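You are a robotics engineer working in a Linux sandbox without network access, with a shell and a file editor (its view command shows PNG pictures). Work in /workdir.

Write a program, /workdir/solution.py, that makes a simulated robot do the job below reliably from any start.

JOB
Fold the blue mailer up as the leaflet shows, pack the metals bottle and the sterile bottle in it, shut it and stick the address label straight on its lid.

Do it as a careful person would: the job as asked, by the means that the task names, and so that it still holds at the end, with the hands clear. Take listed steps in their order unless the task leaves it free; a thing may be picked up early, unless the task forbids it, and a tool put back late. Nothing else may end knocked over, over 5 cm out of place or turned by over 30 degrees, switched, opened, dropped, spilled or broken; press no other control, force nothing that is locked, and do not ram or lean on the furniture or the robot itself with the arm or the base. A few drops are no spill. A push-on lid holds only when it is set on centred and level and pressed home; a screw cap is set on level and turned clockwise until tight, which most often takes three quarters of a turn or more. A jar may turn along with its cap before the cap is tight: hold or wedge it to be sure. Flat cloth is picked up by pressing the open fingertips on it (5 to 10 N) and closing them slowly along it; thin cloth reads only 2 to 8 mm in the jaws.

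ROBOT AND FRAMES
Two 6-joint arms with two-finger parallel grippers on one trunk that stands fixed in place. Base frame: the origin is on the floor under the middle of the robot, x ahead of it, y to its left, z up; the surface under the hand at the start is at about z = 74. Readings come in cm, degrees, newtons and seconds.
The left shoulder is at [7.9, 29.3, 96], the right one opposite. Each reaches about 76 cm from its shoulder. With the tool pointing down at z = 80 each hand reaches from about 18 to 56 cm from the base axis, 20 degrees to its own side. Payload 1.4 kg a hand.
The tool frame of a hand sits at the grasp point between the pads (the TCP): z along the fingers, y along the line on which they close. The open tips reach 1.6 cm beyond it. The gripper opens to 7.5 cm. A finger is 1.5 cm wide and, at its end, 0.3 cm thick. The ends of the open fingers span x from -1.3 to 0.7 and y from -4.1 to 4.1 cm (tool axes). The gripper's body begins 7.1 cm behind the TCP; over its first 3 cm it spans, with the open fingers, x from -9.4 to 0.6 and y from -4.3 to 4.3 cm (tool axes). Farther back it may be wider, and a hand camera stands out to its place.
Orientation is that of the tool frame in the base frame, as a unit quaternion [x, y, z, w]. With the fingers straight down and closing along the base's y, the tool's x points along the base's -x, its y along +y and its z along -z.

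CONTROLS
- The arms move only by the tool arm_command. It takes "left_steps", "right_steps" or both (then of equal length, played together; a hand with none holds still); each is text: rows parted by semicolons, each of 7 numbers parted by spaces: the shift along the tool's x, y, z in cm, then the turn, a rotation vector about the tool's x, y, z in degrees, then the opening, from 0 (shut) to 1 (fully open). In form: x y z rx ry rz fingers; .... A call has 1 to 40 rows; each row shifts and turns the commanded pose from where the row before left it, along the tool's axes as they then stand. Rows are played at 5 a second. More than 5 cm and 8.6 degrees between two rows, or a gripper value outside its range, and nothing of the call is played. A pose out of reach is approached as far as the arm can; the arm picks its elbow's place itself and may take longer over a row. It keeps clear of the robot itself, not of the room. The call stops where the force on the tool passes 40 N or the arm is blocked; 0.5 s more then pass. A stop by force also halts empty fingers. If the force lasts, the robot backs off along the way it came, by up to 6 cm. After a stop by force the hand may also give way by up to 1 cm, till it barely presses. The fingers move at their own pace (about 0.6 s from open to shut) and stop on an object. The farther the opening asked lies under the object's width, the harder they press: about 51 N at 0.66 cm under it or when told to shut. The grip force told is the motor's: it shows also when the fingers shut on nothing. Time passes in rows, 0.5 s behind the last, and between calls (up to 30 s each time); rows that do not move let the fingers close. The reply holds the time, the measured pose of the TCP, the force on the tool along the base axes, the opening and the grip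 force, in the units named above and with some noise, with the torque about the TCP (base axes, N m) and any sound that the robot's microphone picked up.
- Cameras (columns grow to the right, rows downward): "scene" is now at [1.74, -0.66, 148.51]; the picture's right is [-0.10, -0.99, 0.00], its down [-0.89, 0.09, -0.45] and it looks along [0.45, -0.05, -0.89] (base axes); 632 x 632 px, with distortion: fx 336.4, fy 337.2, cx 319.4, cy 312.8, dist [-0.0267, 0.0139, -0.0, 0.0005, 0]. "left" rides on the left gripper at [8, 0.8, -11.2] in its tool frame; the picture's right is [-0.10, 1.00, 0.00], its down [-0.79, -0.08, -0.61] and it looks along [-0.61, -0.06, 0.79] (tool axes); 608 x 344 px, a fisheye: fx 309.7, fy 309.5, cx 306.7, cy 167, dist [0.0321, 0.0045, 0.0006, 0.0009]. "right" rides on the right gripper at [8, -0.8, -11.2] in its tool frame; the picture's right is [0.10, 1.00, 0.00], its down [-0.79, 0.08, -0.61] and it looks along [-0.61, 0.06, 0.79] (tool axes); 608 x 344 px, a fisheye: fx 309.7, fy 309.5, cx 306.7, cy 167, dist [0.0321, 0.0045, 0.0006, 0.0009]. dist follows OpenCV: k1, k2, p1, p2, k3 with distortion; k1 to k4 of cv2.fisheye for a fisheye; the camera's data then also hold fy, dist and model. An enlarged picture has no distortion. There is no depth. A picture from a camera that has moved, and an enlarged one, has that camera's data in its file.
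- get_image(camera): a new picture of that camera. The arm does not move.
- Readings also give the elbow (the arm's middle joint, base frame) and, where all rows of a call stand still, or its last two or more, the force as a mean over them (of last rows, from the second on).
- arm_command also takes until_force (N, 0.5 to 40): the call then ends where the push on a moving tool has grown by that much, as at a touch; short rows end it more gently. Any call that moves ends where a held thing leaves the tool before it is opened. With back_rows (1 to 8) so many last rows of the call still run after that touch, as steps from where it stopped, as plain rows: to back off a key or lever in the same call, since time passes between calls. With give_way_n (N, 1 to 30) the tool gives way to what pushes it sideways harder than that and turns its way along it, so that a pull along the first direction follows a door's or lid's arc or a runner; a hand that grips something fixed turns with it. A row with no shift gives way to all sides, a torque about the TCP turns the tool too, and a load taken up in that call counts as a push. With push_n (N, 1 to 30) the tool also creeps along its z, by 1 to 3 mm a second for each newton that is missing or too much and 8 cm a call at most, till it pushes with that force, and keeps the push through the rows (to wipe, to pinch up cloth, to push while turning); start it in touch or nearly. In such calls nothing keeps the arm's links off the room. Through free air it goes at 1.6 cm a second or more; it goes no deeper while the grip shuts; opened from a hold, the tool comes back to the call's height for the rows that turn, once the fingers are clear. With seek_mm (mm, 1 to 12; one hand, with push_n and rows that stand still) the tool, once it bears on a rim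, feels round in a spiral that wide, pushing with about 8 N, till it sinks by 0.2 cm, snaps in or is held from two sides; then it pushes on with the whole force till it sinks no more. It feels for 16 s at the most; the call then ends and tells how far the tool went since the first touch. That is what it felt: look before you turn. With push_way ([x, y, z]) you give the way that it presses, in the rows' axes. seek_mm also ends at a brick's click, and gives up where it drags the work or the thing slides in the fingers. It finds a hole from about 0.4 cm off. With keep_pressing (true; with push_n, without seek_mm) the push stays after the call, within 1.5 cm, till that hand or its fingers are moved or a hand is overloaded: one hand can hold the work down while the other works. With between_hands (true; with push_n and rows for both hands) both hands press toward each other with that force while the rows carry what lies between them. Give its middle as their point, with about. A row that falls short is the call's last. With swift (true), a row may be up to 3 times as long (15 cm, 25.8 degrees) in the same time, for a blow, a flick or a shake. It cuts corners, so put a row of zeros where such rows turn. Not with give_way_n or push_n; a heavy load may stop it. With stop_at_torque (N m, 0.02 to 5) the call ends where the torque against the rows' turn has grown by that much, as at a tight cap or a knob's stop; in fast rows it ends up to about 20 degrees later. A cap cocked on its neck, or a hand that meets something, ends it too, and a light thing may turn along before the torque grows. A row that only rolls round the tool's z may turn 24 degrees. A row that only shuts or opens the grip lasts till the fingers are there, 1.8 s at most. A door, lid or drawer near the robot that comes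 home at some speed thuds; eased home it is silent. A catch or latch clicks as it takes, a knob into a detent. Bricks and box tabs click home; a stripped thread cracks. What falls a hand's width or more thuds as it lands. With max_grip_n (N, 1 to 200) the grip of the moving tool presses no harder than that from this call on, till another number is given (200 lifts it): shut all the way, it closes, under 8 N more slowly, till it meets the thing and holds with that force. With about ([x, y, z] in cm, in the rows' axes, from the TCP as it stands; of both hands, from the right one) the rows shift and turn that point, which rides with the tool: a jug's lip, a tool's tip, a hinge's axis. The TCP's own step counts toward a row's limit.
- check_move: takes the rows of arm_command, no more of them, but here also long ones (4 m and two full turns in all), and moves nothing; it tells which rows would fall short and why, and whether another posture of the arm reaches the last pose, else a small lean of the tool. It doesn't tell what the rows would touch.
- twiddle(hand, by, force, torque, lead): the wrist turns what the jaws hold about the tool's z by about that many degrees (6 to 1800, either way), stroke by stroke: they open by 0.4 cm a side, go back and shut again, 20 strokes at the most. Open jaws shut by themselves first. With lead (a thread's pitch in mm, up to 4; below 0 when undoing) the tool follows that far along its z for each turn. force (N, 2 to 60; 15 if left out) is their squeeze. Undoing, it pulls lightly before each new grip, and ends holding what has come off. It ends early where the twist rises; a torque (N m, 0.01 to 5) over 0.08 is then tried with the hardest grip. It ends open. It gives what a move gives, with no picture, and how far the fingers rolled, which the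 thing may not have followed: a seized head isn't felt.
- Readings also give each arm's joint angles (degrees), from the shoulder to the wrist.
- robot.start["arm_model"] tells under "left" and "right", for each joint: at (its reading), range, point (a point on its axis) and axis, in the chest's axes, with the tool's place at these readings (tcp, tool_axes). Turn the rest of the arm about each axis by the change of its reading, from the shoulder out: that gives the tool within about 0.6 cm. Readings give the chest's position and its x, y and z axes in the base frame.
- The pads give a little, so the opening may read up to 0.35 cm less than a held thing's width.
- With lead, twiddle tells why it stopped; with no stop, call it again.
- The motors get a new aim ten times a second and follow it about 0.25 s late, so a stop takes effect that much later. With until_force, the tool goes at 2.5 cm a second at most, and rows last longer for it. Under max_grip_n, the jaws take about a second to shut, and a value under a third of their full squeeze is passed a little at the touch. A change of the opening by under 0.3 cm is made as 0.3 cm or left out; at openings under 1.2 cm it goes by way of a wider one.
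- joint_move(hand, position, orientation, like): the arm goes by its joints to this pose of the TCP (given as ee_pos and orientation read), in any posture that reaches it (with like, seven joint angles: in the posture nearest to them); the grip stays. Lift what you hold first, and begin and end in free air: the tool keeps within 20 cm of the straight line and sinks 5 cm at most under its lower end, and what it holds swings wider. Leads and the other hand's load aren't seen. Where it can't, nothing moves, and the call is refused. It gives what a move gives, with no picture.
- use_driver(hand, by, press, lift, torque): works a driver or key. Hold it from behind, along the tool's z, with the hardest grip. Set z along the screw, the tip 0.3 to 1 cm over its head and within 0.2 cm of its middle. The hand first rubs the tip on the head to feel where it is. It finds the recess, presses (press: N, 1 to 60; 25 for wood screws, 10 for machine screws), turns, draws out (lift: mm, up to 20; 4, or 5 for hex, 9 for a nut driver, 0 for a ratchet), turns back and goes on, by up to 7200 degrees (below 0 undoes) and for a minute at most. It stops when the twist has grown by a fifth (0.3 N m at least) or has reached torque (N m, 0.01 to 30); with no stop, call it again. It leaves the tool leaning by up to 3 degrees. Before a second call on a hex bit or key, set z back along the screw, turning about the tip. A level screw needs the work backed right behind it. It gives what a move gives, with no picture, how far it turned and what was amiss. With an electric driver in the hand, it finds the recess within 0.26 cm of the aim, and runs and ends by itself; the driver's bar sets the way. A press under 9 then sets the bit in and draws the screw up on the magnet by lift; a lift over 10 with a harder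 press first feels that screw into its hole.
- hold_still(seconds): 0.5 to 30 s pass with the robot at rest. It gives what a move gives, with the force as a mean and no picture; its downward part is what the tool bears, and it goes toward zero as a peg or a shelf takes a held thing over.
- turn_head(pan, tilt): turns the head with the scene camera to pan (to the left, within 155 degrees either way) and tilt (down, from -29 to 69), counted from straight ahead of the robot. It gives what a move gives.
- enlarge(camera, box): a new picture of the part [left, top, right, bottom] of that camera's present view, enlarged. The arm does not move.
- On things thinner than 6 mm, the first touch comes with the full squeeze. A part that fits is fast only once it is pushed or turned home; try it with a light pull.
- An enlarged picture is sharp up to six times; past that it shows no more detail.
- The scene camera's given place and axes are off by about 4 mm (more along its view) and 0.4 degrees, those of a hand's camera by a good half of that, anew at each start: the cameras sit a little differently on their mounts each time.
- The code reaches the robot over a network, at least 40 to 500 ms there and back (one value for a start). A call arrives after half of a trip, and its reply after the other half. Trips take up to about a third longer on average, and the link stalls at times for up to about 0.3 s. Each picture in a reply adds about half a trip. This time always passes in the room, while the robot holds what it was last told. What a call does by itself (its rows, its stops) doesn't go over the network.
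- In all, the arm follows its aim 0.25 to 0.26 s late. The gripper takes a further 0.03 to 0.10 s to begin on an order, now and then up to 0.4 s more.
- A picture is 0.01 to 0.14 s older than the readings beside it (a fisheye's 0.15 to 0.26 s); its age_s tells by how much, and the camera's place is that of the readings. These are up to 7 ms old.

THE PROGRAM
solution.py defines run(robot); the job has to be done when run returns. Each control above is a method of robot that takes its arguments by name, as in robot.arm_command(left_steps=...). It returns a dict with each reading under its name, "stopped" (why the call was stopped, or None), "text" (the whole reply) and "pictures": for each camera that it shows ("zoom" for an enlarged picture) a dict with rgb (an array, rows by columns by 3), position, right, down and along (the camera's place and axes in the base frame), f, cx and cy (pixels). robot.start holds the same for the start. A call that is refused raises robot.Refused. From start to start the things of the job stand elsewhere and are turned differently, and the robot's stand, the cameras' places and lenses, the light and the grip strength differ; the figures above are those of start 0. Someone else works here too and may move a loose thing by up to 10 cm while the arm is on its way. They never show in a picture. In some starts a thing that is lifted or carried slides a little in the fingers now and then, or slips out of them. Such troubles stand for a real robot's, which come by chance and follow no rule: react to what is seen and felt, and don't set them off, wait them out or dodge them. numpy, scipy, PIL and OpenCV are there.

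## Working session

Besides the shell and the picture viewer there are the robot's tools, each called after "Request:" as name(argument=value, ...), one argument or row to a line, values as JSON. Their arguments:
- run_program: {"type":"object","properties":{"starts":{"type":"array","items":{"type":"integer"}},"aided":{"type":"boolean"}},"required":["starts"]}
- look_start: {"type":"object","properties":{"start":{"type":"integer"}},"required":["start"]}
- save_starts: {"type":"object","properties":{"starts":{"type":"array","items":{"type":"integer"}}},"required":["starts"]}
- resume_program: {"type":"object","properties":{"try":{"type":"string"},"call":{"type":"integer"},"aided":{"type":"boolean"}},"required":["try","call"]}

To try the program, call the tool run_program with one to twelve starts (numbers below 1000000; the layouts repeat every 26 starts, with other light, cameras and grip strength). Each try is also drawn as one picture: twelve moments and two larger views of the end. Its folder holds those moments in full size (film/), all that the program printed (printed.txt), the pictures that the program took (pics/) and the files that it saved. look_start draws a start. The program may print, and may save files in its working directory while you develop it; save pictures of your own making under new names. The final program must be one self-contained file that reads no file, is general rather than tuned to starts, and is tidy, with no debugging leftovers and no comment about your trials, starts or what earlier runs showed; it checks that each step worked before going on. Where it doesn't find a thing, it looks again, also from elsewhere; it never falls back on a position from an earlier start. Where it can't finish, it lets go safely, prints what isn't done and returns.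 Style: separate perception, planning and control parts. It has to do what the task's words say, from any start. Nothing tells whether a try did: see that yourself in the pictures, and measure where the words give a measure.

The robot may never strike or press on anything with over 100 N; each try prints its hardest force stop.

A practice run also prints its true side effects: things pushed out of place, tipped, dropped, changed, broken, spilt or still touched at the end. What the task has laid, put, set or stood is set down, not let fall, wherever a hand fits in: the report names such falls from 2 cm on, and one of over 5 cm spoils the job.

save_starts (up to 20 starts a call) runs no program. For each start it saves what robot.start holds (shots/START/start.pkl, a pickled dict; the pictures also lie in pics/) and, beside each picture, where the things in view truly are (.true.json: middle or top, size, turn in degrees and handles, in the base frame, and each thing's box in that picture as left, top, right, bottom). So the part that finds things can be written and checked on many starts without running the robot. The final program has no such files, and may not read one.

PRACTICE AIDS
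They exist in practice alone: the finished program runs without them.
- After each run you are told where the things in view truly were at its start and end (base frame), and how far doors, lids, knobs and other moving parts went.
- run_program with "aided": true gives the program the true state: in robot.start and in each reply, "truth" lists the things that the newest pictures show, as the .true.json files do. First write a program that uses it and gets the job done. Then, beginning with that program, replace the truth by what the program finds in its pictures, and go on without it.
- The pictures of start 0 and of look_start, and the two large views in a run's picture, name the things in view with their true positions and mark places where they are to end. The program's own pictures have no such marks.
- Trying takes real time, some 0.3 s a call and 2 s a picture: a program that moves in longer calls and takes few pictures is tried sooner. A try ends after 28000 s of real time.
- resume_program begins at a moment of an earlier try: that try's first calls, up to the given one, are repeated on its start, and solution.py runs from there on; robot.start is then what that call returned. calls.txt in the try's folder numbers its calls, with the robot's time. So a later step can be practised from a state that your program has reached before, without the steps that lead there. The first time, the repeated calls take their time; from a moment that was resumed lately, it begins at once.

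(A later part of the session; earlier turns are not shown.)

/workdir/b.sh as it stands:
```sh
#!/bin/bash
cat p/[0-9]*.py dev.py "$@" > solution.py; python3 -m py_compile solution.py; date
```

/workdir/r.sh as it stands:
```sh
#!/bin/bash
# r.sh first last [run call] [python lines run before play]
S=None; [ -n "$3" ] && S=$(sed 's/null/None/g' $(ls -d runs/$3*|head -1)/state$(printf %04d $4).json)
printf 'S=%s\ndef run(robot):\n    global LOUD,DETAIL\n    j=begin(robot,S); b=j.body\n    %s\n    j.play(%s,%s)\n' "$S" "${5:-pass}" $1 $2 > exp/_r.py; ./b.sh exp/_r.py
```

```bash
cd /workdir && sed -n 1,430p p/30_planning.py
```

```text
# ======================================================================================================
# Planning
# ======================================================================================================

def standoff(axes, normal):
    """How far the middle of shut fingertips is from a plane that their corner touches."""
    return 0.6 * abs(axes[:, 0] @ normal) + 0.22 * abs(axes[:, 1] @ normal)


def across(hand, inward, forward=28.0):
    """Tool axes with the jaws' faces parallel to the side creases, leaning back from the lid."""
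    return rot(Y, SIDE[hand] * inward) @ attitude(hand, 0, forward)


def by_finger(frame, place, axes, gap, toward, push=(0, 0, 0)):
    """An aim that puts one of the two fingertips, the one that lies farther along toward, at a place."""
    spread = axes[:, 1] * np.sign(axes[:, 1] @ toward)
    return frame.aim(place - spread * gap / 2, axes, gap, push)


def shifted(frame, hand, aim, shifts):
    """The aim at some shifts (u, v, w), with u counted toward the hand's own side."""
    return [aim.but(frame.way(SIDE[hand] * u, v, w)) for u, v, w in shifts]


def rest_aim(hand, mailer):
    """A place beside and above the mailer where a hand waits."""
    return Frame(39, mailer.origin[1], FACING).aim((SIDE[hand] * 26, -6, 17), attitude(hand, 20, 10, 30))


def park_aim(hand, out=0.0):
    """A place where a hand hides nothing in the middle of the table from the head camera."""
    return Frame(25, 0, FACING).aim((SIDE[hand] * (40 + out), 0, 24 + out / 2), attitude(hand), JAW)


def sighting_aims(chain, hand, blank, balls):
    """Places over the blank, with attitudes like those of the work, from which the hand camera sees its outline."""
    keys = [(12, -5, 8, 40, 30, 35), (5, -6, 7, 28, 24, 88), (3, -1, 8, 10, 0, 90), (8, 4, 9, 0, -5, 15), (-6, 0, 8, 10, 28, 0),
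            (4, 0, 7, 0, 30, -10), (10, 0, 7, 62, 20, 0), (8, 9, 8, 55, -8, 0), (10, 5, 8, 45, 40, -45)]
    frame = Frame(max(38.5, blank.origin[0]), blank.origin[1], FACING)
    for u, v, w, *lean in keys:
        aims = (within_reach(chain, frame.aim((SIDE[hand] * u, v, w + rise), attitude(hand, *lean), JAW)) for rise in (0, 3, 6))
        yield from itertools.islice((aim for aim in aims if clearance(chain, hand, aim, balls) > 3.5), 1)


# ---- Reach and room ----

HAND_CORNERS = np.array([(x, y, z) for x in (-9.4, 0.6) for y in (-4.5, 4.5) for z in (-8.7, -12)] + [(8, 0, -12.8)])
SPARE = 5.0


def from_trunk(tcp, axes):
    """How far a hand keeps from the space before the trunk that the robot will not enter."""
    corners = tcp + (HAND_CORNERS + TIP * Z) @ axes.T
    return np.maximum(corners[:, 0] - 19.2, corners[:, 2] - 87.2).min()


def room(chain, aim):
    """By how many degrees the arm keeps from its limits at an aim; under SPARE where the hand is close to the trunk."""
    return min(SPARE + 4 * (from_trunk(aim.tcp, aim.axes) - 1.8), chain.closed_form(aim.tcp, aim.axes)[1])


LEANS = sorted([(pitch, 0, 0) for pitch in range(-24, 49, 2)]
               + [lean for lean in itertools.product(range(-16, 25, 8), range(-12, 13, 6), range(-10, 11, 5)) if any(lean[1:])],
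               key=lambda lean: np.linalg.norm(np.multiply(lean, (1, 1.3, 1.3))))


def within_reach(chain, aim):
    """The aim, leaned about the fingertips as little as keeps the arm from its limits."""
    pitch = unit(np.cross(aim.tip - chain.points[0], Z))
    about = np.column_stack([pitch, np.cross(Z, pitch), Z])
    for lean in LEANS:
        leaned = Aim(aim.tip, turn_of(about @ lean) @ aim.axes, aim.gap, aim.push, aim.twist)
        if room(chain, leaned) >= SPARE:
            return leaned
    raise Trouble(f'{aim.tip.round()} is out of reach')


def swing(chain, start, end):
    """Aims along a straight line on which the tool turns as it would in a move by the joints."""
    a, b = (chain.closed_form(aim.tcp, aim.axes)[0] for aim in (start, end))
    count = int(max(np.abs(b - a)[3:].max() / 15, np.linalg.norm(end.tip - start.tip) / 3.4)) + 1
    straight = np.abs(b - a)[3:].max() < 50
    between = [start.toward(end, part) if straight else
               Aim(start.tip + part * (end.tip - start.tip), chain.pose(a + part * (b - a))[1], start.toward(end, part).gap)
               for part in np.arange(1, count) / count]
    return between + [end]


def arm_balls(chain, aim, hand):
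    """Balls (x, y, z, radius) that cover the forearm, the wrist, the gripper's motor and its camera."""
    _, _, joints, axes = chain.links(chain.closed_form(aim.tcp, aim.axes)[0])
    camera = np.array([8, -0.8 * SIDE[hand], -12.8])
    on_tool = [(-4.4, 0, -14, 3.6), (-4.4, 0, -16.6, 3.6), (-4.4, 0, -19, 3.6), (*camera, 2.1), (5, 0, -13.9, 1), (2, 0, -15, 1)]
    balls = [(*(aim.tip + aim.axes @ ball[:3]), ball[3]) for ball in np.array(on_tool)]
    wrist = np.array(balls[1][:3])
    out = axes[4] * np.sign(np.cross(axes[4], wrist - joints[3]) @ np.cross(Z, wrist - joints[0]))
    balls += [(*(wrist + out * length), 3.4) for length in (2.7, 5.5)]
    balls += [(*(wrist + part * (joints[3] - wrist)), 3.6) for part in (0.33, 0.67, 1)]
    return np.array(balls + [(*(joints[3] + part * (joints[2] - joints[3])), 4) for part in np.arange(1, 9) / 8])


def gripper_points(aim):
    outline = [(x, y * (4.5 if depth > 8 else aim.gap / 2 + 0.25 * depth), -depth)
               for depth in (0, 3, 6, 8.7, 12) for y in (-1, 1) for x in np.linspace(0.6, max(-9.4, -0.6 - 0.93 * depth), 3)]
    return aim.tip + np.array(outline) @ aim.axes.T


def clearance(chain, hand, aim, balls):
    """How far a hand and its forearm keep from some balls."""
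    if not len(balls):
        return np.inf
    points, radii = balls[:, :3], balls[:, 3]
    x, y, z = ((points - aim.tip) @ aim.axes).T
    half_width = np.minimum(4.5, aim.gap / 2 + np.maximum(0.22 - 0.177 * z, -0.41 - 0.387 * z) + 4.5 * (z < -8.7))
    gripper = np.max([x - 0.6, (0.93 * z - 0.6 - x) * 0.73, -9.4 - x, abs(y) - half_width, z, -12 - z], 0)
    arm = arm_balls(chain, aim, hand)
    return min((gripper - radii).min(), (cdist(arm[:, :3], points) - radii - arm[:, 3:]).min())


def distance(points, balls):
    return (cdist(points, balls[:, :3]) - balls[:, 3]).min(initial=np.inf)


def bottle_balls(bottle):
    return bottle.balls(grid([0], (-1.8, 0, 1.8), [1.5]), 2.1)


def card_balls(mailer, above=0.0):
    points = mailer.cloud()
    points = points[points[:, 2] >= TABLE + above]
    return np.c_[points, np.zeros(len(points))]


class Bench:
    """The table's near edge, and what stands on the table besides the mailer."""

    def __init__(self):
        self.edge, self.leaflet, self.feeder, self.bottles = 20.0, np.zeros((0, 3)), None, {}

    def fixed(self):
        """Balls that cover the things which have to stay where they are."""
        balls = [np.c_[self.leaflet + (1.2 + 0.3 * w, 0, w), np.full(len(self.leaflet), 1.2)] for w in (0, 4, 8, 12, 16, 20)]
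        if self.feeder is not None:
            balls.append(self.feeder.balls(grid(np.linspace(-4.8, 4.8, 5), np.linspace(-0.2, 9, 5), (0, 3.2, 6.3)), 1.4))
        return np.vstack(balls)

    def loose(self, without=None):
        return np.vstack([np.zeros((0, 4))] + [bottle_balls(bottle) for name, bottle in self.bottles.items() if name != without])

    def balls(self, without=None):
        return np.vstack([self.fixed(), self.loose(without)])


class Surroundings:
    """What one arm has to keep clear of: the table, the other arm and some balls."""

    def __init__(self, chain, hand, other_chain, other_aim, balls):
        self.chain, self.hand = chain, hand
        gripper = gripper_points(other_aim)
        self.balls = np.vstack([balls, np.c_[gripper, np.zeros(len(gripper))],
                                arm_balls(other_chain, other_aim, OTHER[hand]) + (0, 0, 0, 2)])

    def clearance(self, aim):
        if room(self.chain, aim) < 0:
            return -5.0
        arm = arm_balls(self.chain, aim, self.hand)
        lowest = min((arm[:, 2] - arm[:, 3]).min(), gripper_points(aim)[:, 2].min())
        return min(lowest - TABLE, clearance(self.chain, self.hand, aim, self.balls))

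    def route(self, start, end, wanted=2.5):
        """Aims for a short way from start to end that keeps clear; near its ends it only has to gain room."""
        side, chain = SIDE[self.hand], self.chain
        shifts = np.array([(0, 0, 0), (0, 0, 6), (0, -5, 6), (7, 0, 4), (7, -5, 8), (0, -8, 11), (0, 0, 14), (13, -5, 12),
                           (13, 3, 6), (6, -8, 18)]) * (side, 1, 1) @ rot(Z, -90).T
        limits = [(aim.tip, min(wanted, self.clearance(aim)) - 0.3) for aim in (start, end)]

        def lack(aims):
            worst = 0.0
            for aim in aims:
                need = min(wanted, *(least + 0.2 * np.linalg.norm(aim.tip - tip) for tip, least in limits))
                worst = max(worst, need - self.clearance(aim))
            return worst

        def stations(aim):
            found = []
            for shift in [*shifts, -8 * aim.axes[:, 2]]:
                try:
                    station = within_reach(chain, aim.but(shift))
                except Trouble:
                    continue
                found.append((station, lack(swing(chain, aim, station)), np.linalg.norm(shift)))
            return found

        pairs = sorted(itertools.product(stations(start), stations(end)),
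                       key=lambda pair: 30 * max(pair[0][1], pair[1][1]) + pair[0][2] + pair[1][2]
                       + np.linalg.norm(pair[0][0].tip - pair[1][0].tip))
        least, best = np.inf, [end]
        for (a, lack_a, _), (b, lack_b, _) in pairs:
            if max(lack_a, lack_b) < least:
                middle = swing(chain, a, b)
                worst = max(lack_a, lack_b, lack(middle))
                if worst < least:
                    least, best = worst, [a, *middle, end]
                if worst <= 0:
                    break
        return best


def best_place(chains, mailer, bench, needs, from_edge=6.0, ample=9.0):
    """Where the mailer is best moved to for a step, and what that costs.

    Needs holds each hand's aims in that step; ample is the room that the arms should have there.
    """
    card, fixed, loose = mailer.cloud()[::3], bench.fixed(), bench.loose()

    def shift_cost(shift):
        ahead = mailer.origin[0] + shift[0] - bench.edge
        return ((4 + 0.2 * np.linalg.norm(shift)) * shift.any() + 30 * max(0, from_edge - ahead) + 1.5 * max(0, 8 - ahead)
                + 10 * max(0, 1.5 - distance(card + shift, fixed)) + 3 * (distance(card + shift, loose) < 1.5))

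    def cost(shift, total, limit):
        for hand, aims in needs.items():
            aims = [aim.but(shift, push=aim.push) for aim in aims]
            total += max(0, ample - min(room(chains[hand], aim) for aim in aims)) ** 2 / 10
            total += sum(max(0, -aim.push[2] - chains[hand].most_press(aim)) for aim in aims if aim.push[2] < -15)
            if total < limit:
                total += 6 * max(0, 2 - min(clearance(chains[hand], hand, aim, fixed) for aim in aims)) ** 1.5
        return total

    shifts = np.vstack([np.zeros(3), grid(np.arange(30, 50), np.arange(-14, 23, 2), [TABLE]) - mailer.origin])
    least, best = np.inf, None
    for first, shift in sorted(((shift_cost(shift), shift) for shift in shifts), key=lambda pair: pair[0]):
        total = cost(shift, first, least) if first < least else first
        if total < least:
            least, best = total, shift
    return mailer.moved(*(mailer.origin + best)[:2], mailer.yaw), least


# ---- Sliding the mailer ----

MIDDLE = np.array([0, 4.0, 0])
PRESS_SPOTS = np.array([spot for spot in grid(np.arange(-16.5, 17, 3), np.arange(-7, 23, 2.9))
                        if (panel_at(spot + 2.7 * np.array([(cos(a), sin(a)) for a in range(15, 360, 30)])) >= 0).sum() > 10])


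def in_the_way(chains, bottle, card, needs):
    """Whether a bottle is too near to some points of card, or to the aims that the hands need."""
    balls = bottle_balls(bottle)
    return distance(card, balls) < 1.0 or any(clearance(chains[hand], hand, aim, balls) < 1.5
                                              for hand, aims in needs.items() for aim in aims)


def dragging(aims, press):
    """Aims for fingertips that press on card and drag it along, with the force that this takes."""
    return [aim.but(push=0.5 * press * (aim.tip - before.tip) / max(0.3, np.linalg.norm(aim.tip - before.tip)) - press * Z)
            for before, aim in zip(aims, aims[1:])]


def straight_path(start, middle, turn):
    """Poses of the mailer on a straight slide that takes its middle to a point and turns it about that."""
    first = start.world(MIDDLE)
    count = int(max(np.linalg.norm(middle - first) / 2, abs(turn) / 8)) + 1
    return [start.moved(*(first + part * (middle - first) - rot(Z, start.yaw + part * turn) @ MIDDLE)[:2], start.yaw + part * turn)
            for part in np.linspace(0, 1, count + 1)]


def turning_path(start, goal, bench):
    """Poses of the flat blank on a short way to a goal that keeps it on the table and clear of what stands there."""
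    rim = np.c_[np.vstack([points[::4] for points in SCATTER.values()]), np.zeros(sum(len(p[::4]) for p in SCATTER.values()))]
    fixed, loose = bench.fixed(), bench.loose()
    fixed = fixed[fixed[:, 2] < TABLE + 1]
    end, turn = goal.world(MIDDLE), wrap(goal.yaw - start.yaw)
    turns = [turn] + [turn - np.copysign(360, turn)] * bool(abs(turn) > 110)
    paths = [straight_path(start, end, turn) for turn in turns]
    for turn, via, share in itertools.product(turns, grid(range(34, 55, 4), range(-6, 23, 4), [TABLE]), (0, 0.5, 1)):
        first = straight_path(start, via, share * turn)
        paths.append(first + straight_path(first[-1], end, (1 - share) * turn)[1:])

    def cost(path):
        cards = [pose.world(rim) for pose in path]
        return len(path) + 3 * (distance(np.vstack(cards[::2]), loose) < 1.5) + sum(
            3 * max(0, 1.5 - distance(card, fixed)) + 2 * max(0, bench.edge + 10 - pose.world(MIDDLE)[0])
            for pose, card in zip(path, cards))

    least, best = np.inf, None
    for path in sorted(paths, key=len):
        total = cost(path) if len(path) < least else np.inf
        if total < least:
            least, best = total, path
    return best


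def turning_stroke(chains, path, bench):
    """Aims with which a fingertip of each hand, pressed on the flat blank, takes it farthest along a path."""
    places = np.array([pose.world(np.c_[PRESS_SPOTS, np.full(len(PRESS_SPOTS), CARD + 0.35)]) for pose in path])
    axes, fixed = {hand: rot(Z, FACING) @ attitude(hand, 22, 15, 60) for hand in HANDS}, bench.fixed()

    def steps(hand, tips):
        def fits(aim):
            return (aim.tip[0] > bench.edge + 1.5 and room(chains[hand], aim) > 8
                    and clearance(chains[hand], hand, aim, fixed) > 1)
        return len(list(itertools.takewhile(fits, (Aim(tip, axes[hand], 0) for tip in tips))))

    left, right = (np.array([steps(hand, tips) for tips in places.transpose(1, 0, 2)]) for hand in HANDS)
    abreast = np.cumprod(places[:, :, None, 1] - places[:, None, :, 1] > 12, axis=0).sum(0)
    span = cdist(PRESS_SPOTS, PRESS_SPOTS)
    counts = np.minimum(np.minimum(left[:, None], right), abreast) * (span > 17)
    pair = np.unravel_index((counts - abs(span - 24) / 20).argmax(), counts.shape)
    if counts[pair] < 2:
        raise Trouble('the hands cannot get at the blank to turn it')
    return {hand: [Aim(tip, axes[hand], 0) for tip in places[:counts[pair], spot]] for hand, spot in zip(HANDS, pair)}


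PIN_APPROACH = [(0, -3, 10), (0, -0.5, 4), (0, 0, 1)]
OPEN_APPROACH = [(4, -1, 11), (0, 0, 1)]
TIPPED_APPROACH = [(0, 2.5, 15), (0, 2.2, 5), (0, 0.7, 2.5), (0, 0, 1)]


def base_pin(mailer, hand, out=4.6, gap=5.5, lean=0.0, forward=28.0):
    """Fingertips standing on the base, clear of raised walls."""
    axes = across(hand, lean, forward)
    return mailer.aim((SIDE[hand] * out, -0.5, CARD + standoff(axes, Z)), axes, gap)


def at_side_wall(mailer, hand, off=0.0, force=0.0):
    """Shut fingers so far off the outside of a side wall, or pressing on it."""
    return mailer.aim((SIDE[hand] * (9.9 + off), 0, 2.4), across(hand, 25, 20), 0, -SIDE[hand] * force * X)


def on_front_wall(mailer, hand, gap=0.0, tilt=0.0):
    """Jaws astride the front wall; a tilt lifts the mailer's far end, about the crease on the hand's own side."""
    pivot, turn = SIDE[hand] * 9.58 * X, rot(Y, SIDE[hand] * tilt)
    return mailer.aim(pivot + turn @ ((SIDE[hand] * 4.5, -5.3, 2.7) - pivot), turn @ attitude(hand, 28, 0, 90), gap)


def towing_hand(chains, path, balls):
    """The hand that best takes the mailer along a path by its front wall."""
    def ease(hand):
        aims = [on_front_wall(pose, hand) for pose in path]
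        return min(min(room(chains[hand], aim), 6 * clearance(chains[hand], hand, aim, balls)) for aim in aims)
    angles = path[0].angles
    return max(HANDS, key=lambda hand: ease(hand) - 20 * (angles[hand + ' outer'] > 30 and angles[hand + ' top'] < 80))


def sliding_stroke(path):
    """Aims with which fingertips, pressed on the base, take the mailer along a path."""
    if abs(path[-1].yaw - path[0].yaw) < 1:
        hand = 'left' if path[0].origin[1] + path[-1].origin[1] > 0 else 'right'
        return {hand: [flat_pin(0, 0, 2, 22)(pose, hand) for pose in path]}
    return {hand: [base_pin(pose, hand, 6.0, 0, 13, 14) for pose in path] for hand in HANDS}


def flat_pin(u, v, gap, lean, heading=0.0):
    """Gives the function that stands two fingertips on a flat panel; u is counted toward the hand's own side."""
    def pin(mailer, hand):
        axes = rot(Z, -SIDE[hand] * heading) @ attitude(hand, lean, 0, 90)
        return mailer.aim((SIDE[hand] * u, v, CARD + standoff(axes, Z)), axes, gap)
    return pin


# ---- Folding ----

def rest_after(angle):
    """The angle to which a crease springs back after it was bent so far."""
    return max(0.0, 0.55 * angle - 3.7)


SHUT_FINGERS = np.array([(x, side * (0.22 + 0.177 * depth), -depth) for depth in np.arange(0, 3.01, 0.05)
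                         for x in (0.6, -0.6 - 0.93 * depth) for side in (-1, 1)])


def behind_panel(state, name, spot, axes):
    """Where shut fingertips are, level with a flat spot of a panel, when the fingers touch it from outside."""
    _, _, away, outline = PANELS[name]
    turn = state.frame(name)[0]
    points = SHUT_FINGERS @ axes.T @ turn
    under = points[:, :2] @ away <= max(0.1, *(np.array(outline) - spot) @ away)
    return state.on(name, *spot, -CARD / 2 - points[under, 2].max())


def crease_torque(name, angle, rest):
    """N cm that bend a crease on from its rest: it springs as far as it was bent before, and then it yields."""
    _, crease, away, outline = PANELS[name]
    points = np.array(outline)
    length = np.ptp(points[np.abs((points - crease) @ away) < 0.05] @ (away[1], away[0]))
    return 0.013 * length * (18 + 0.35 * angle) * np.clip((angle - rest) / max(12, 0.82 * rest + 6.7), 0, 1)


@dataclasses.dataclass
class Fold:
    """How shut fingers push a panel round its crease while the other hand, at its pin, holds the mailer down.

    Each key holds the panel's angle, the flat place (u, v) that is touched, and the tool's attitude. Before and after
    are shifts from the first and the last aim. Each u is counted toward the pushing hand's own side.
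    """

    panel: str
    keys: list
    before: list
    after: list
    pin: object = base_pin
    force: float = 24
    lead: int = 3
    speed: float = 1.2
    braced: bool = False

    def name(self, hand):
        return self.panel if self.panel in PANELS else f'{hand} {self.panel}'

    def in_reach(self, chain, mailer, hand):
        """This fold, with the least change of each key's attitude that keeps the arm from its limits."""
        changes = sorted(itertools.product((0, -8, 8, -16), range(-15, 31, 5), (0, -15, 15)),
                         key=lambda change: np.linalg.norm(np.multiply(change, (1, 1, 0.6))))
        name, keys = self.name(hand), []
        for angle, u, v, *lean in self.keys:
            place = mailer.folded({name: angle}).on(name, SIDE[hand] * u, v, -0.6)
            change = max(changes, key=lambda c: min(8, room(chain, mailer.aim(place, attitude(hand, *np.add(lean, c))))))
            keys.append((angle, u, v, *np.add(lean, change)))
        return dataclasses.replace(self, keys=keys)

    def aims(self, mailer, hand):
        """Aims that lead to the panel, push it round, let it come back gently, and lead away."""
        name, keys = self.name(hand), np.array(self.keys, float)
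        _, crease, away, _ = PANELS[name]
        now, last = mailer.angles[name], keys[-1, 0]

        def aim(angle, torque):
```

```bash
cd /workdir && sed -n 430,810p p/30_planning.py
```

```text
        def aim(angle, torque):
            u, v, *lean = [np.interp(angle, keys[:, 0], column) for column in keys[:, 1:].T]
            state, axes, spot = mailer.folded({name: angle}), attitude(hand, *lean), np.array([SIDE[hand] * u, v])
            place = behind_panel(state, name, spot, axes)
            place[2] = max(place[2], standoff(axes, Z) + 0.35)
            return mailer.aim(place, axes, 0, torque / ((spot - crease) @ away) * state.normal(name))

        rest, binding = max(rest_after(last), now), 18 * (name in ('front', 'back'))
        forth = [aim(a, crease_torque(name, a, now) + np.interp(a, (126, 148), (0, binding)))
                 for a in np.r_[np.arange(min(keys[0, 0], now - 3), last - 2, 6), last]]
        back = [aim(a, 0.7 * crease_torque(name, a, rest)) for a in np.arange(last - 6, min(rest - 8, last - 7), -6)]
        return shifted(mailer, hand, forth[0], self.before), forth, back, shifted(mailer, hand, back[-1], self.after)

    def needs(self, mailer, hand):
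        before, forth, _, after = self.aims(mailer.resting_on('base'), hand)
        return {hand: [before[-1], *forth[::5], forth[-1], after[-1]],
                OTHER[hand]: [self.pin(mailer, OTHER[hand]).but(push=-self.force * Z)]}


BACK_UP = Fold('back', [(8, 11.3, 16, 55, 15, 0), (30, 10, 15.5, 55, 10, 0), (50, 8, 14.5, 55, 0, 0), (80, 7, 12, 58, -10, 0),
                        (108, 6.5, 10.5, 55, -10, 0)],
               [(4, 0, 8), (4, 0, 0)], [(2, 1, -0.5), (10, 1, 0)], flat_pin(1, -2.3, 4.5, 38, 20), 20, 2, 1)
FRONT_OVER = Fold('front', [(8, 5.5, -10.1, 20, 25, 90), (45, 5.5, -9.6, 25, 25, 90), (72, 5.5, -9.2, 30, 24, 88),
                            (96, 5.5, -8.5, 32, 18, 85), (130, 5.5, -8.5, 35, 5, 80), (164, 5.5, -8.9, 35, 0, 75)],
                  [(0, -1.8, 9), (0, -1.8, 1), (0, -1.8, 0)], [(0, -1.5, 0), (3, -1.5, 8)], flat_pin(3, 2.2, 4, 35), 20, 2, 0.8)
BACK_OVER = Fold('back', [(44, 7.5, 14.5, 55, 0, 0), (80, 6.5, 13, 58, -10, 0), (110, 6.5, 11.5, 55, -10, 0),
                          (134, 6.5, 9.6, 50, -10, 0), (154, 6.5, 9.2, 45, -10, 0)],
                 [(8, 0, 8), (8, 0, 0)], [(2, 1, 0), (11, 1, 3)], flat_pin(16.2, 0, 7.5, 38), 30, 2, 1)
BACK_EAR = Fold('back ear', [(-38, 13.4, 7.2, 50, 10, 0), (0, 13, 7.2, 50, 5, 0), (35, 13, 7.2, 50, 5, -15),
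                             (70, 13, 7.2, 50, 20, -30), (105, 13, 7.2, 50, 40, -45), (150, 13, 7.2, 42, 50, -60)],
                [(7, 0, 10), (4, 0, 2)], [(3, 0, 2), (8, 0, 9)])
FRONT_EAR = Fold('front ear', [(-50, 13, -7.4, 20, 25, 50), (0, 13, -7.4, 25, 30, 45), (35, 13, -7.4, 32, 32, 45),
                               (70, 13, -7.4, 40, 30, 35), (105, 13, -7.4, 45, 22, 40), (150, 13, -7.5, 46, 8, 58)],
                 [(0, -3, 10), (-0.5, -2.2, 0.5)], [(3, 0, 2), (8, 0, 9)])
TUCK = Fold('tuck', [(-30, -1, 23.7, 55, -10, 0), (35, -1, 23.7, 55, -10, 0), (75, -1, 23.6, 52, 8, 0), (112, -1, 23.4, 48, 24, 0)],
            [(4, 2, 5), (0, 0, 0)], [(4, 1, 5)], lead=4, braced=True)


FRONT_ON_TABLE = 11.9


class Prising:
    """Lifts the edge of a flat flap: one finger stands just behind its crease, the other takes the edge up.

    At the back wall the first finger can stick in the slit beside the ear, so the other hand holds the blank as it leaves.
    """

    def __init__(self, mailer, hand, flap):
        side = SIDE[hand]
        self.mailer, self.hand = mailer, hand
        crease, self.outward, self.width, self.upright, behind, squeeze, self.press, self.grip = {
            'front': ((side * 2.8, -5.3, 0), -Y, 5.0, attitude(hand, 10, 0, 90), 1.4, 0.5, 26, 16),
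            'back': ((side * 11.0, 5.3, 0), Y, 4.8, attitude(hand, 0, 0, 90), 1.4, 0.5, 24, 14),
            'back ear': ((side * 9.35, 7.3, 0), side * X, 4.95, attitude(hand, 0, 20, 0), 1.2, 0.7, 20, 12),
        }[flap]
        self.foot = crease - behind * self.outward + Z * (CARD + standoff(self.upright, Z))
        self.span, self.shut = self.width + behind, self.width - squeeze
        self.pins = {OTHER[hand]: flat_pin(6.5, 0, 4, 38)(mailer.resting_on('base'), OTHER[hand])} if flap == 'back' else {}

    def aim(self, tilt, spread=0.0, height=0.0, press=0.0, gap=None, load=0.5):
        """Spread is the room between the edge and the outer finger; load is that finger's share of the press."""
        lift, span = rot(np.cross(self.outward, Z), tilt), self.span + spread
        aim = self.mailer.aim(self.foot + height * Z + lift @ self.outward * span / 2, lift @ self.upright,
                              span if gap is None else gap, -press * Z)
        aim.twist = np.cross(self.mailer.axes @ lift @ self.outward * span * (load - 0.5), aim.push)
        return aim

    def needs(self, top):
        return {self.hand: [self.aim(-1, 0.6), self.aim(top / 2), self.aim(top)]} | {hand: [aim] for hand, aim in self.pins.items()}


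class SideWall:
    """Rolls one side wall over its ears and locks it, with the hand of that side.

    The other hand holds the mailer by its front wall, and tilts it to let the fingers under the flat flap.
    """

    TILT = 9

    def __init__(self, mailer, hand):
        self.mailer, self.hand, self.side = mailer, hand, SIDE[hand]

    def _leading(self, keys):
        """Each key holds the place (u, v, w) of the finger that leads the flap, the lean, the gap and the push."""
        return [by_finger(self.mailer, (self.side * u, v, w), across(self.hand, lean, np.interp(lean, (0, 68), (28, 22))), gap,
                          -self.side * X, (-self.side * inward, 0, up)) for u, v, w, lean, gap, inward, up in keys]

    def wedge(self):
        """Shut fingers go under the flap as far as the outer wall, and push that up against the ears."""
        keys = [(23, 1.4, 0, 0), (12.6, 1.3, 0.6, 0.4), (12.2, 1.8, 1, 1), (11.8, 2.5, 1, 1), (11.3, 3.2, 1.2, 0.7),
                (10.7, 3.8, 1.4, 0.3)]
        return self._leading([(u, 0.5, w, 58, 0, inward, up) for u, w, inward, up in keys])

    def roll(self):
        """The leading finger bears close to the two top creases and draws away from them, so that both get bent."""
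        return self._leading([(14, 0.5, 6.9, 56, 4.5, 0, 0), (10.6, 0.3, 6.5, 56, 3, 1, 0), (9.5, 0, 6.6, 56, 3.4, 2, 0),
                              (8.5, -0.3, 6.7, 56, 3.8, 3, -1), (7.6, -0.6, 6.3, 56, 4.2, 2, -2), (7, -1, 5.2, 42, 3.9, 2, -3),
                              (7, -1, 3.7, 26, 3.35, 1, -3), (7.6, -1, 2.6, 13, 2.45, 1, -3), (8.4, -1, 2, -3, 1.6, 0.5, -3)])

    def rocked(self, lean, twist=0.0):
        """Shut jaws on the doubled wall. Leaned out they draw the inner wall up; leaned in they draw its tabs down."""
        axes = across(self.hand, lean)
        aim = self.mailer.aim(np.array([self.side * 9.3, -1.7, 3.3]) + 1.5 * axes[:, 2], axes, 0, -12 * Z)
        aim.twist = self.mailer.way(0, self.side * twist, 0)
        return aim

    def needs(self):
        other = OTHER[self.hand]
        return {self.hand: self.wedge()[:2] + self.roll()[::2] + [self.rocked(-18).but(-2 * X)],
                other: [on_front_wall(self.mailer, other, 0, tilt) for tilt in (0, self.TILT)]}


def astride_lid(mailer, hand, out, before, gap, push=(0, 0, 0)):
    """Jaws that come from the side; the front fingertip is so far out from the wing's crease and before the lid."""
    lean = mailer.angles['back'] + mailer.angles['lid'] - 90
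    place = mailer.on('lid', SIDE[hand] * (8.76 + out), 16, before)
    axes = rot(X, lean) @ attitude(hand, np.interp(out, (-1, 2), (72, 62)), 0, 90)
    return by_finger(mailer, place, axes, gap, -Y, push)


def beside_lid(mailer, hand):
    """Where open jaws are just clear of a flat wing, on their way to the lid."""
    return astride_lid(mailer, hand, 5, 3, 6).but(3 * Z)


def wing_wrap(mailer, hand, radius=2.2):
    """Aims on which the front finger takes a wing round its crease till the jaws could pinch it to the lid."""
    aims = [astride_lid(mailer, hand, 2.4, -behind, 5.5) for behind in (3.4, 2.7, 2, 1.4, 0.7)]
    for angle in range(0, 141, 14):
        normal = mailer.folded({hand + ' wing': angle}).normal(hand + ' wing')
        force = crease_torque(hand + ' wing', angle, 0) / np.interp(angle, (30, 80), (radius, 1.3 * radius))
        gap = np.interp(angle, (100, 140), (5.5, 2.6))
        aims.append(astride_lid(mailer, hand, radius * cos(angle), radius * sin(angle), gap, force * normal))
    return aims


def lid_flap_needs(mailer, hand):
    """The aims for the two wings, and for the tuck flap if this hand folds it."""
    needs = {each: [beside_lid(mailer, each), *wing_wrap(mailer, each)[::5]] for each in HANDS}
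    return needs | {hand: needs[hand] + TUCK.needs(mailer, hand)[hand]}


def side_view(mailer, hand):
    """A place from which the hand's camera looks along the lid's crease."""
    return mailer.aim((SIDE[hand] * 22, 0, 17), attitude(hand, 54, 0, 90), JAW)


BACKSTOP_APPROACH = [(8, 3, 3), (0, 1, 1.2), (0, 0, 1)]


def backstop(mailer, hand):
    """Open jaws flat against the back wall, with the lower fingertip standing on the table."""
    return by_finger(mailer, (SIDE[hand] * 3.5, 6.0, 0.25), attitude(hand, 60), 5, -Z)


class Shutting:
    """The fingertips straddle the tuck flap's crease, lead the flap in behind the front wall and press the lid home."""

    ALONG = 4.3
    LEAN = 30

    def __init__(self, mailer, hand):
        self.mailer, self.hand, self.u = mailer, hand, -SIDE[hand] * self.ALONG
        self.lid, self.tuck = mailer.angles['lid'] + mailer.angles['back'] - 90, min(66, mailer.angles['tuck'])

    def _state(self, lid, tuck):
        return self.mailer.folded({'lid': lid + 90 - self.mailer.angles['back'], 'tuck': tuck})

    def _straddling(self, lid, tuck, front_off=0.0, rear_off=0.0, share=0.0):
        """The fingers are so far off the tuck flap and the lid; the hand gives a share of the push that bends the flap."""
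        state = self._state(lid, tuck)
        front, normal = state.on('tuck', self.u, 23.4, -0.2 - front_off), state.normal('lid')
        levers = [np.cross(X, front - state.on(name, *PANELS[name][1]))[1:] for name in ('lid', 'tuck')]
        torques = [crease_torque(name, state.angles[name], self.mailer.angles[name]) for name in ('lid', 'tuck')]
        back, up = np.linalg.solve(levers, torques)
        tilt = max(np.interp(lid, (0, 45), (20, 10)), lid - 42)
        rear = state.on('lid', self.u, 17, -0.2 - rear_off)
        gap = np.clip((rear - front) @ normal / (rot(X, tilt) @ Y @ normal), 2.5, 5.5)
        return by_finger(self.mailer, front, attitude(self.hand, self.LEAN, tilt, 90), gap, -Y, (0, share * back, up))

    def bending(self):
        """With the jaws close about the tuck flap's crease, the fingers have the lever to bend the lid for the first time."""
        def aim(lid, off=0.0, load=0.0):
            state = self._state(lid, self.tuck + 8 * load)
            push = load * np.array([0, -np.interp(lid, (0, 25), (1, 0)), -np.interp(lid, (0, 25, 60), (4.5, 3, 1.5))])
            return by_finger(self.mailer, state.on('tuck', 0, 22.3, -0.3 - off), attitude(self.hand, self.LEAN, 0, 90), 3, -Y, push)

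        forth = [aim(lid, 0, 1) for lid in np.linspace(self.lid + 4, 64, 8)]
        back = [aim(52, 0, 0.5), aim(40), aim(30, 1), aim(30, 1).but(5 * Z)]
        return [aim(self.lid, 1.5).but(4 * Z), aim(self.lid, 1.5)], forth, back

    def approach(self):
        near = self._straddling(self.lid, self.tuck, 2, 1)
        return [near.but(3 * Z), near]

    def leading(self):
        """Stretches of aims: the front finger bends the tuck flap, the jaws take it and the lid as a wedge and bring it down.

        The bend is begun with the lid low, where its spring holds against the finger; it rises for the flap to pass the wall.
        """
        lid, tuck = self.lid, self.tuck
        keys = np.array([(lid, tuck, 0, 1, 1), (max(20, lid + 2), tuck + 6, 0, 1, 1), (max(54, lid + 2), tuck + 12, 0, 1, 1),
                         (56, 82, 0, 1, 0.9), (48, 100, 0, 0.5, 0.8), (49, 120, 0, 0, 0.5),
                         (57, 120, 0, 0, 0.1), (65, 120, 0, 0, 0), (73, 120, 0, 0, 0)])
        return [[self._straddling(*key) for key in np.linspace(a, b, 4)[1:]] for a, b in zip(keys, keys[1:])]

    def pressing(self):
        """The rear finger stays on the lid while the front one lets the tuck flap go."""
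        keys = [(74, 13, 3.8, 2.5), (78, 3, 5.5, 4), (85, 2, 7.5, 6), (90, 0, 7.5, 7), (91, 0, 7.5, 10)]
        return [by_finger(self.mailer, self._state(lid, 90).on('lid', self.u, 17.3, -0.3), attitude(self.hand, self.LEAN, tilt, 90),
                          gap, Y, -down * Z) for lid, tilt, gap, down in keys]

    def needs(self):
        other = OTHER[self.hand]
        stop = backstop(self.mailer, other)
        return {self.hand: self.approach() + [aims[-1] for aims in self.leading()[1::2]] + self.pressing()[-1:],
                other: [stop, *shifted(self.mailer, other, stop, [(5, 2, 2)])]}


# ---- Bottles and label ----

def bottle_grip(bottle, hand, lean, end=0.0, askew=0.0, tilt=0.0):
    """Open jaws about a lying bottle, leaning toward one of its ends; they may be askew and tilted across it."""
    axes = rot(Z, end + askew) @ rot(Y, tilt) @ attitude(hand, 0, lean)
    return bottle.aim(np.array([0, 0.3 if end else -0.7, 2.1 + 2.5 * abs(sin(tilt))]) + TIP * axes[:, 2], axes, 7.0)


class Carry:
    """How a hand takes a bottle to a goal: the grip, and the way as shifts from the goal, each with the hand's least lean."""

    def __init__(self, hand, grip, goal, way):
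        self.hand, self.grip, self.goal, self.way = hand, grip, goal, way

    def taking(self, bottle):
        aim = bottle_grip(bottle, self.hand, *self.grip)
        return [aim.but(-9 * aim.axes[:, 2]), aim.but(2 * Z - 2.5 * aim.axes[:, 2]), aim]

    def setting(self):
        lean, end, _, tilt = self.grip
        return [bottle_grip(self.goal, self.hand, max(lean, least), end).but(shift + 2.5 * abs(sin(tilt)) * Z, gap=0)
                for shift, least in self.way]


def plan_carry(chain, hand, bottle, goals, leans, balls):
    """The plainest grip with which a bottle can be taken to the first possible of some goals; None if there is none.

    Each goal is a frame for the bottle with the way that leads to it.
    """
    grips = sorted(itertools.product(leans, (0, 180), (0, -15, 15, -30, 30), (0, -12, 12, -24, 24)),
                   key=lambda grip: abs(grip[0] - leans[0]) / 3 + abs(grip[2]) + 2 * abs(grip[3]))

    def in_reach(aims):
        return all(room(chain, aim) > SPARE for aim in aims)

    for grip in grips:
        taking = Carry(hand, grip, None, None).taking(bottle)
        if in_reach(taking) and all(clearance(chain, hand, aim, balls) > 0.6 for aim in taking):
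            for goal, way in goals:
                carry = Carry(hand, grip, goal, way)
                if in_reach(carry.setting()):
                    return carry
    return None


LOWERING = (4.3, 0.8, 0)


def spots_aside(hand, bottle, bench, others, card, suits):
    """Goals for a bottle that are clear of some points of card and that suit it, the best first."""
    spots = grid(np.arange(max(33, bench.edge + 7), 56, 3), -SIDE[hand] * np.arange(36, 53, 4), [TABLE])
    spots = [spot for spot in spots if distance([spot], others) > 7 and cdist([spot], card).min() > 7]
    spots.sort(key=lambda spot: abs(spot[0] - 44) / 2 - abs(spot[1]) + 0.1 * np.linalg.norm(spot - bottle.origin))
    frames = (Frame(*spot[:2], yaw) for spot in spots for yaw in (-90, 90, -60, 120, -120, 60))
    return [(frame, [(height * Z, 0) for height in LOWERING]) for frame in itertools.islice(filter(suits, frames), 24)]


def spots_inside(mailer, hand, u):
    """Goals for a bottle in the mailer, either way round.

    The way leads over the side wall, before the lid's wing; the hand leans back to pass the tuck flap.
    """
    side = SIDE[hand]
    way = [(side * 20 - u, -5, 4.3, 0), (side * 15 - u, -5, 6.6, 0), (0, -4.6, 6.8, 0),
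           (0, -0.4, 6.8, 49), (0, 0, 3, 49), (0, 0, CARD, 0)]
    return [(Frame(*mailer.world((u, 0.3, 0))[:2], mailer.yaw + turn), [(mailer.way(*shift), lean) for *shift, lean in way])
            for turn in (0, 180)]


def is_inside(mailer, bottle):
    u, v, _ = mailer.local(bottle.origin)
    return mailer.angles['front'] > 70 and abs(u) < 8 and abs(v) < 4


ASIDE_LEANS = (15, 0, 30, 45)
PACKING_LEANS = (40, 34)
SLOT = 2.9


def packing_needs(mailer, hand):
    return [aim for u in (-SLOT, SLOT)
            for aim in Carry(hand, (PACKING_LEANS[0], 0, 0, 0), *spots_inside(mailer, hand, u)[0]).setting()[::2]]


class LabelGrip:
    """A pinch on the label's free end by its faces, with the hand's camera on its outer side.

    The jaws lie in a plane through that end, which rises toward the hand by the pitch and is twisted about the
    label's length. In this plane the fingers are turned by the heading.
    """

    DEPTH = 1.4
    DROOP = 6.0

    def __init__(self, hand, heading, pitch, twist=0.0):
        side = SIDE[hand]
        self.hand, self.heading, self.pitch = hand, heading, pitch
        self.along = rot(X, -pitch) @ Y
        self.axes = (rot(X, -pitch) @ rot(Y, side * twist) @ rot(Z, side * heading)
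                     @ np.column_stack([side * X, -side * Z, Y]))

    def at(self, frame, place, gap=0.0):
        """The aim that has the lower fingertip at a place; the frame's v runs along the label from its free end."""
        return by_finger(frame, np.asarray(place, float) - 0.15 * self.along, self.axes, gap, -Z)

    def taking(self, label):
        under = np.array([0, -4, FEEDER_TOP]) + self.DEPTH * self.along
        held = np.array([0, -1.65, FEEDER_TOP]) - (2.35 - self.DEPTH) * self.along
        return [self.at(label, under - (0, 3, 0.1), 3.6), self.at(label, under - (0, 0.1, 0.1), 3.6),
                self.at(label, (under + held) / 2 + (0, 0, 0.1), 1.7), self.at(label, held)]

    def peeling(self, label):
        return [self.at(label, (0, self.DEPTH - 4 + 0.45 * rise, FEEDER_TOP + rise)) for rise in (1, 6, 9)]

    def hovering(self, place):
        """Where the label's middle hangs at the first aim for laying it: its frame, its height and its slope."""
        slope = self.pitch + self.DROOP
        middle = np.array([0, 4, LID_TOP + 4]) - (8 - self.DEPTH) * self.along + (4 - self.DEPTH) * rot(X, -slope) @ Y
        return Frame(*place.world(middle)[:2], place.yaw), middle[2], slope

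    def laying(self, place):
        """Aims that set the label's far edge on the lid and then lower the held end."""
        edge, free = np.array([0, 4, LID_TOP]), 8 - self.DEPTH
        touch = edge - free * self.along
        slopes = np.linspace(self.pitch, 5, 5)[1:]
        down = [edge - free * rot(X, -slope) @ Y + (0, 0.005 * (self.pitch - slope), 0) for slope in slopes]
        return [self.at(place, point) for point in [touch + 4 * Z, touch + 0.6 * Z, touch, *down]]

    def leaving(self, place):
        """Aims that open the jaws, draw the lower finger from under the label and take the hand up and aside."""
        return [self.at(place, (SIDE[self.hand] * u, v, LID_TOP + w), 2.2)
                for u, v, w in ((0, -2.6, 0.5), (0, -6.2, 0.5), (0, -6.4, 6), (13, -5, 8))]


def label_grip(chain, hand, label):
    """The plainest grip with which a hand can take the label off its feeder."""
    def cost(angles):
        grip = LabelGrip(hand, *angles)
        aims = grip.taking(label)[:2] + grip.peeling(label)[-1:]
        strain = max(0, 10 - min(room(chain, aim) for aim in aims))
        return strain ** 2 + np.linalg.norm((np.array(angles) - (-10, 35, 0)) * (1, 0.6, 1.5))

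    return LabelGrip(hand, *min(grid(range(-40, 31, 5), range(15, 61, 5), range(-20, 31, 5)), key=cost))


def label_place(mailer):
    return Frame(*mailer.world(LABEL_PLACE * X)[:2], mailer.yaw)


def laying_needs(mailer, grip):
    other = OTHER[grip.hand]
    place = label_place(mailer)
    return {grip.hand: grip.laying(place)[::3] + grip.leaving(place)[1:3], other: [on_label(mailer, other, v) for v in (3.2, -3.2)]}


LABEL_APPROACH = [(2, 1, 7), (0, 0, 1)]


def on_label(mailer, hand, v):
    """Nearly shut fingertips on the middle line of the label's place."""
    axes = attitude(hand, 22, 0, 90)
    return mailer.aim((LABEL_PLACE, v, LID_TOP + standoff(axes, Z)), axes, 0.6)
```

```bash
cd /workdir && ls runs/141_start220/ runs/141_start220/pics | head -80; cat m.py; cat full.sh; cat dl.sh
```

```text
runs/141_start220/:
calls.txt
film
film.png
log.txt
look0009.pkl
look0024.pkl
look0027.pkl
look0055.pkl
look0085.pkl
look0097.pkl
look0108.pkl
look0119.pkl
look0130.pkl
look0141.pkl
look0152.pkl
pics
printed.txt
solution.py
state0009.json
state0010.json
state0011.json
state0012.json
state0024.json
state0027.json
state0055.json
state0085.json
state0097.json
state0108.json
state0119.json
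state0130.json
state0141.json
state0152.json

runs/141_start220/pics:
000_left.json
000_left.png
000_right.json
000_right.png
000_scene.json
000_scene.png
005_scene.json
005_scene.png
010_scene.json
010_scene.png
011_zoom.json
011_zoom.png
012_zoom.json
012_zoom.png
013_zoom.json
013_zoom.png
014_zoom.json
014_zoom.png
018_zoom.json
018_zoom.png
030_zoom.json
030_zoom.png
034_zoom.json
034_zoom.png
035_zoom.json
035_zoom.png
039_left.json
039_left.png
043_left.json
043_left.png
046_left.json
046_left.png
050_left.json
050_left.png
054_left.json
054_left.png
057_left.json
057_left.png
061_left.json
061_left.png
064_left.json
064_left.png
065_zoom.json
065_zoom.png
068_zoom.json
#!/usr/bin/env python3
# m.py 'run:call:first:last[:python]' ...   one solution.py for several resume points, told apart by the robot's time
import sys,glob,json,re,subprocess
out='SPECS=[]\n'
for i,spec in enumerate(sys.argv[1:]):
    run,call,first,last,*code=spec.split(':',4); call=int(call)
    d=sorted(glob.glob(f'runs/{run}')+glob.glob(f'runs/{run}_*'))[0]
    S=json.load(open(f'{d}/state{call:04d}.json'))
    t=[float(l.split()[1]) for l in open(d+'/calls.txt') if l.split()[0]==str(call)][0]
    out+=f'def spec{i}(j,b):\n    global LOUD,DETAIL,LIMIT\n    {(code or ["pass"])[0]}\n    j.play({first},{last})\nSPECS.append(({t},{S!r},spec{i}))\n'
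out+='''def run(robot):
    t,S,f=min(SPECS,key=lambda s:abs(s[0]-robot.start['time']))
    j=begin(robot,S); j.body.n0=j.body.n
    try: f(j,j.body)
    except Limit: print('LIMIT #%d'%j.body.n)
'''
open('exp/_r.py','w').write(out); subprocess.run(['./b.sh','exp/_r.py'])
#!/bin/bash
./r.sh 0 9 "" "" "DETAIL=('raise_side','lock_side','push_round','pinch_wing','hold_lid','let_go_of_wing','let_go_of_lid','shut','carry','take_label','lay_label','rub_label','prise','slide','tow','pin','unpin','withdraw','travel','shift','bend_lid'); j.on=('',); b.joints=True"
#!/bin/bash
# dl.sh run first last [keep-regex] : per-call lines, squeezed; only angles that match the regex
python3 - "$@" <<'P'
import sys,re
run,a,b=sys.argv[1],int(sys.argv[2]),int(sys.argv[3]); keep=sys.argv[4] if len(sys.argv)>4 else '.'; aim=len(sys.argv)>5
on=False
for l in open(f'runs/{run}/log.txt'):
    m=re.match(r' {3}(\d+) ',l)
    if m: on=a<=int(m[1])<=b
    if not on: continue
    l=re.sub(r' +',' ',l.rstrip()).replace('[ ','[').replace('. ',' ').replace('.]',']').replace(' ]',']')
    if l.startswith(' aim'):
        if aim: print('   '+(l if sys.argv[5]=='2' else l.split(' q ')[0]))
        continue
    if m: l=re.sub(r' (\w+)=(-?\d+\??)',lambda k:k[0] if re.fullmatch(keep,k[1]) else '',l)
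    print(l[:200])
P
```

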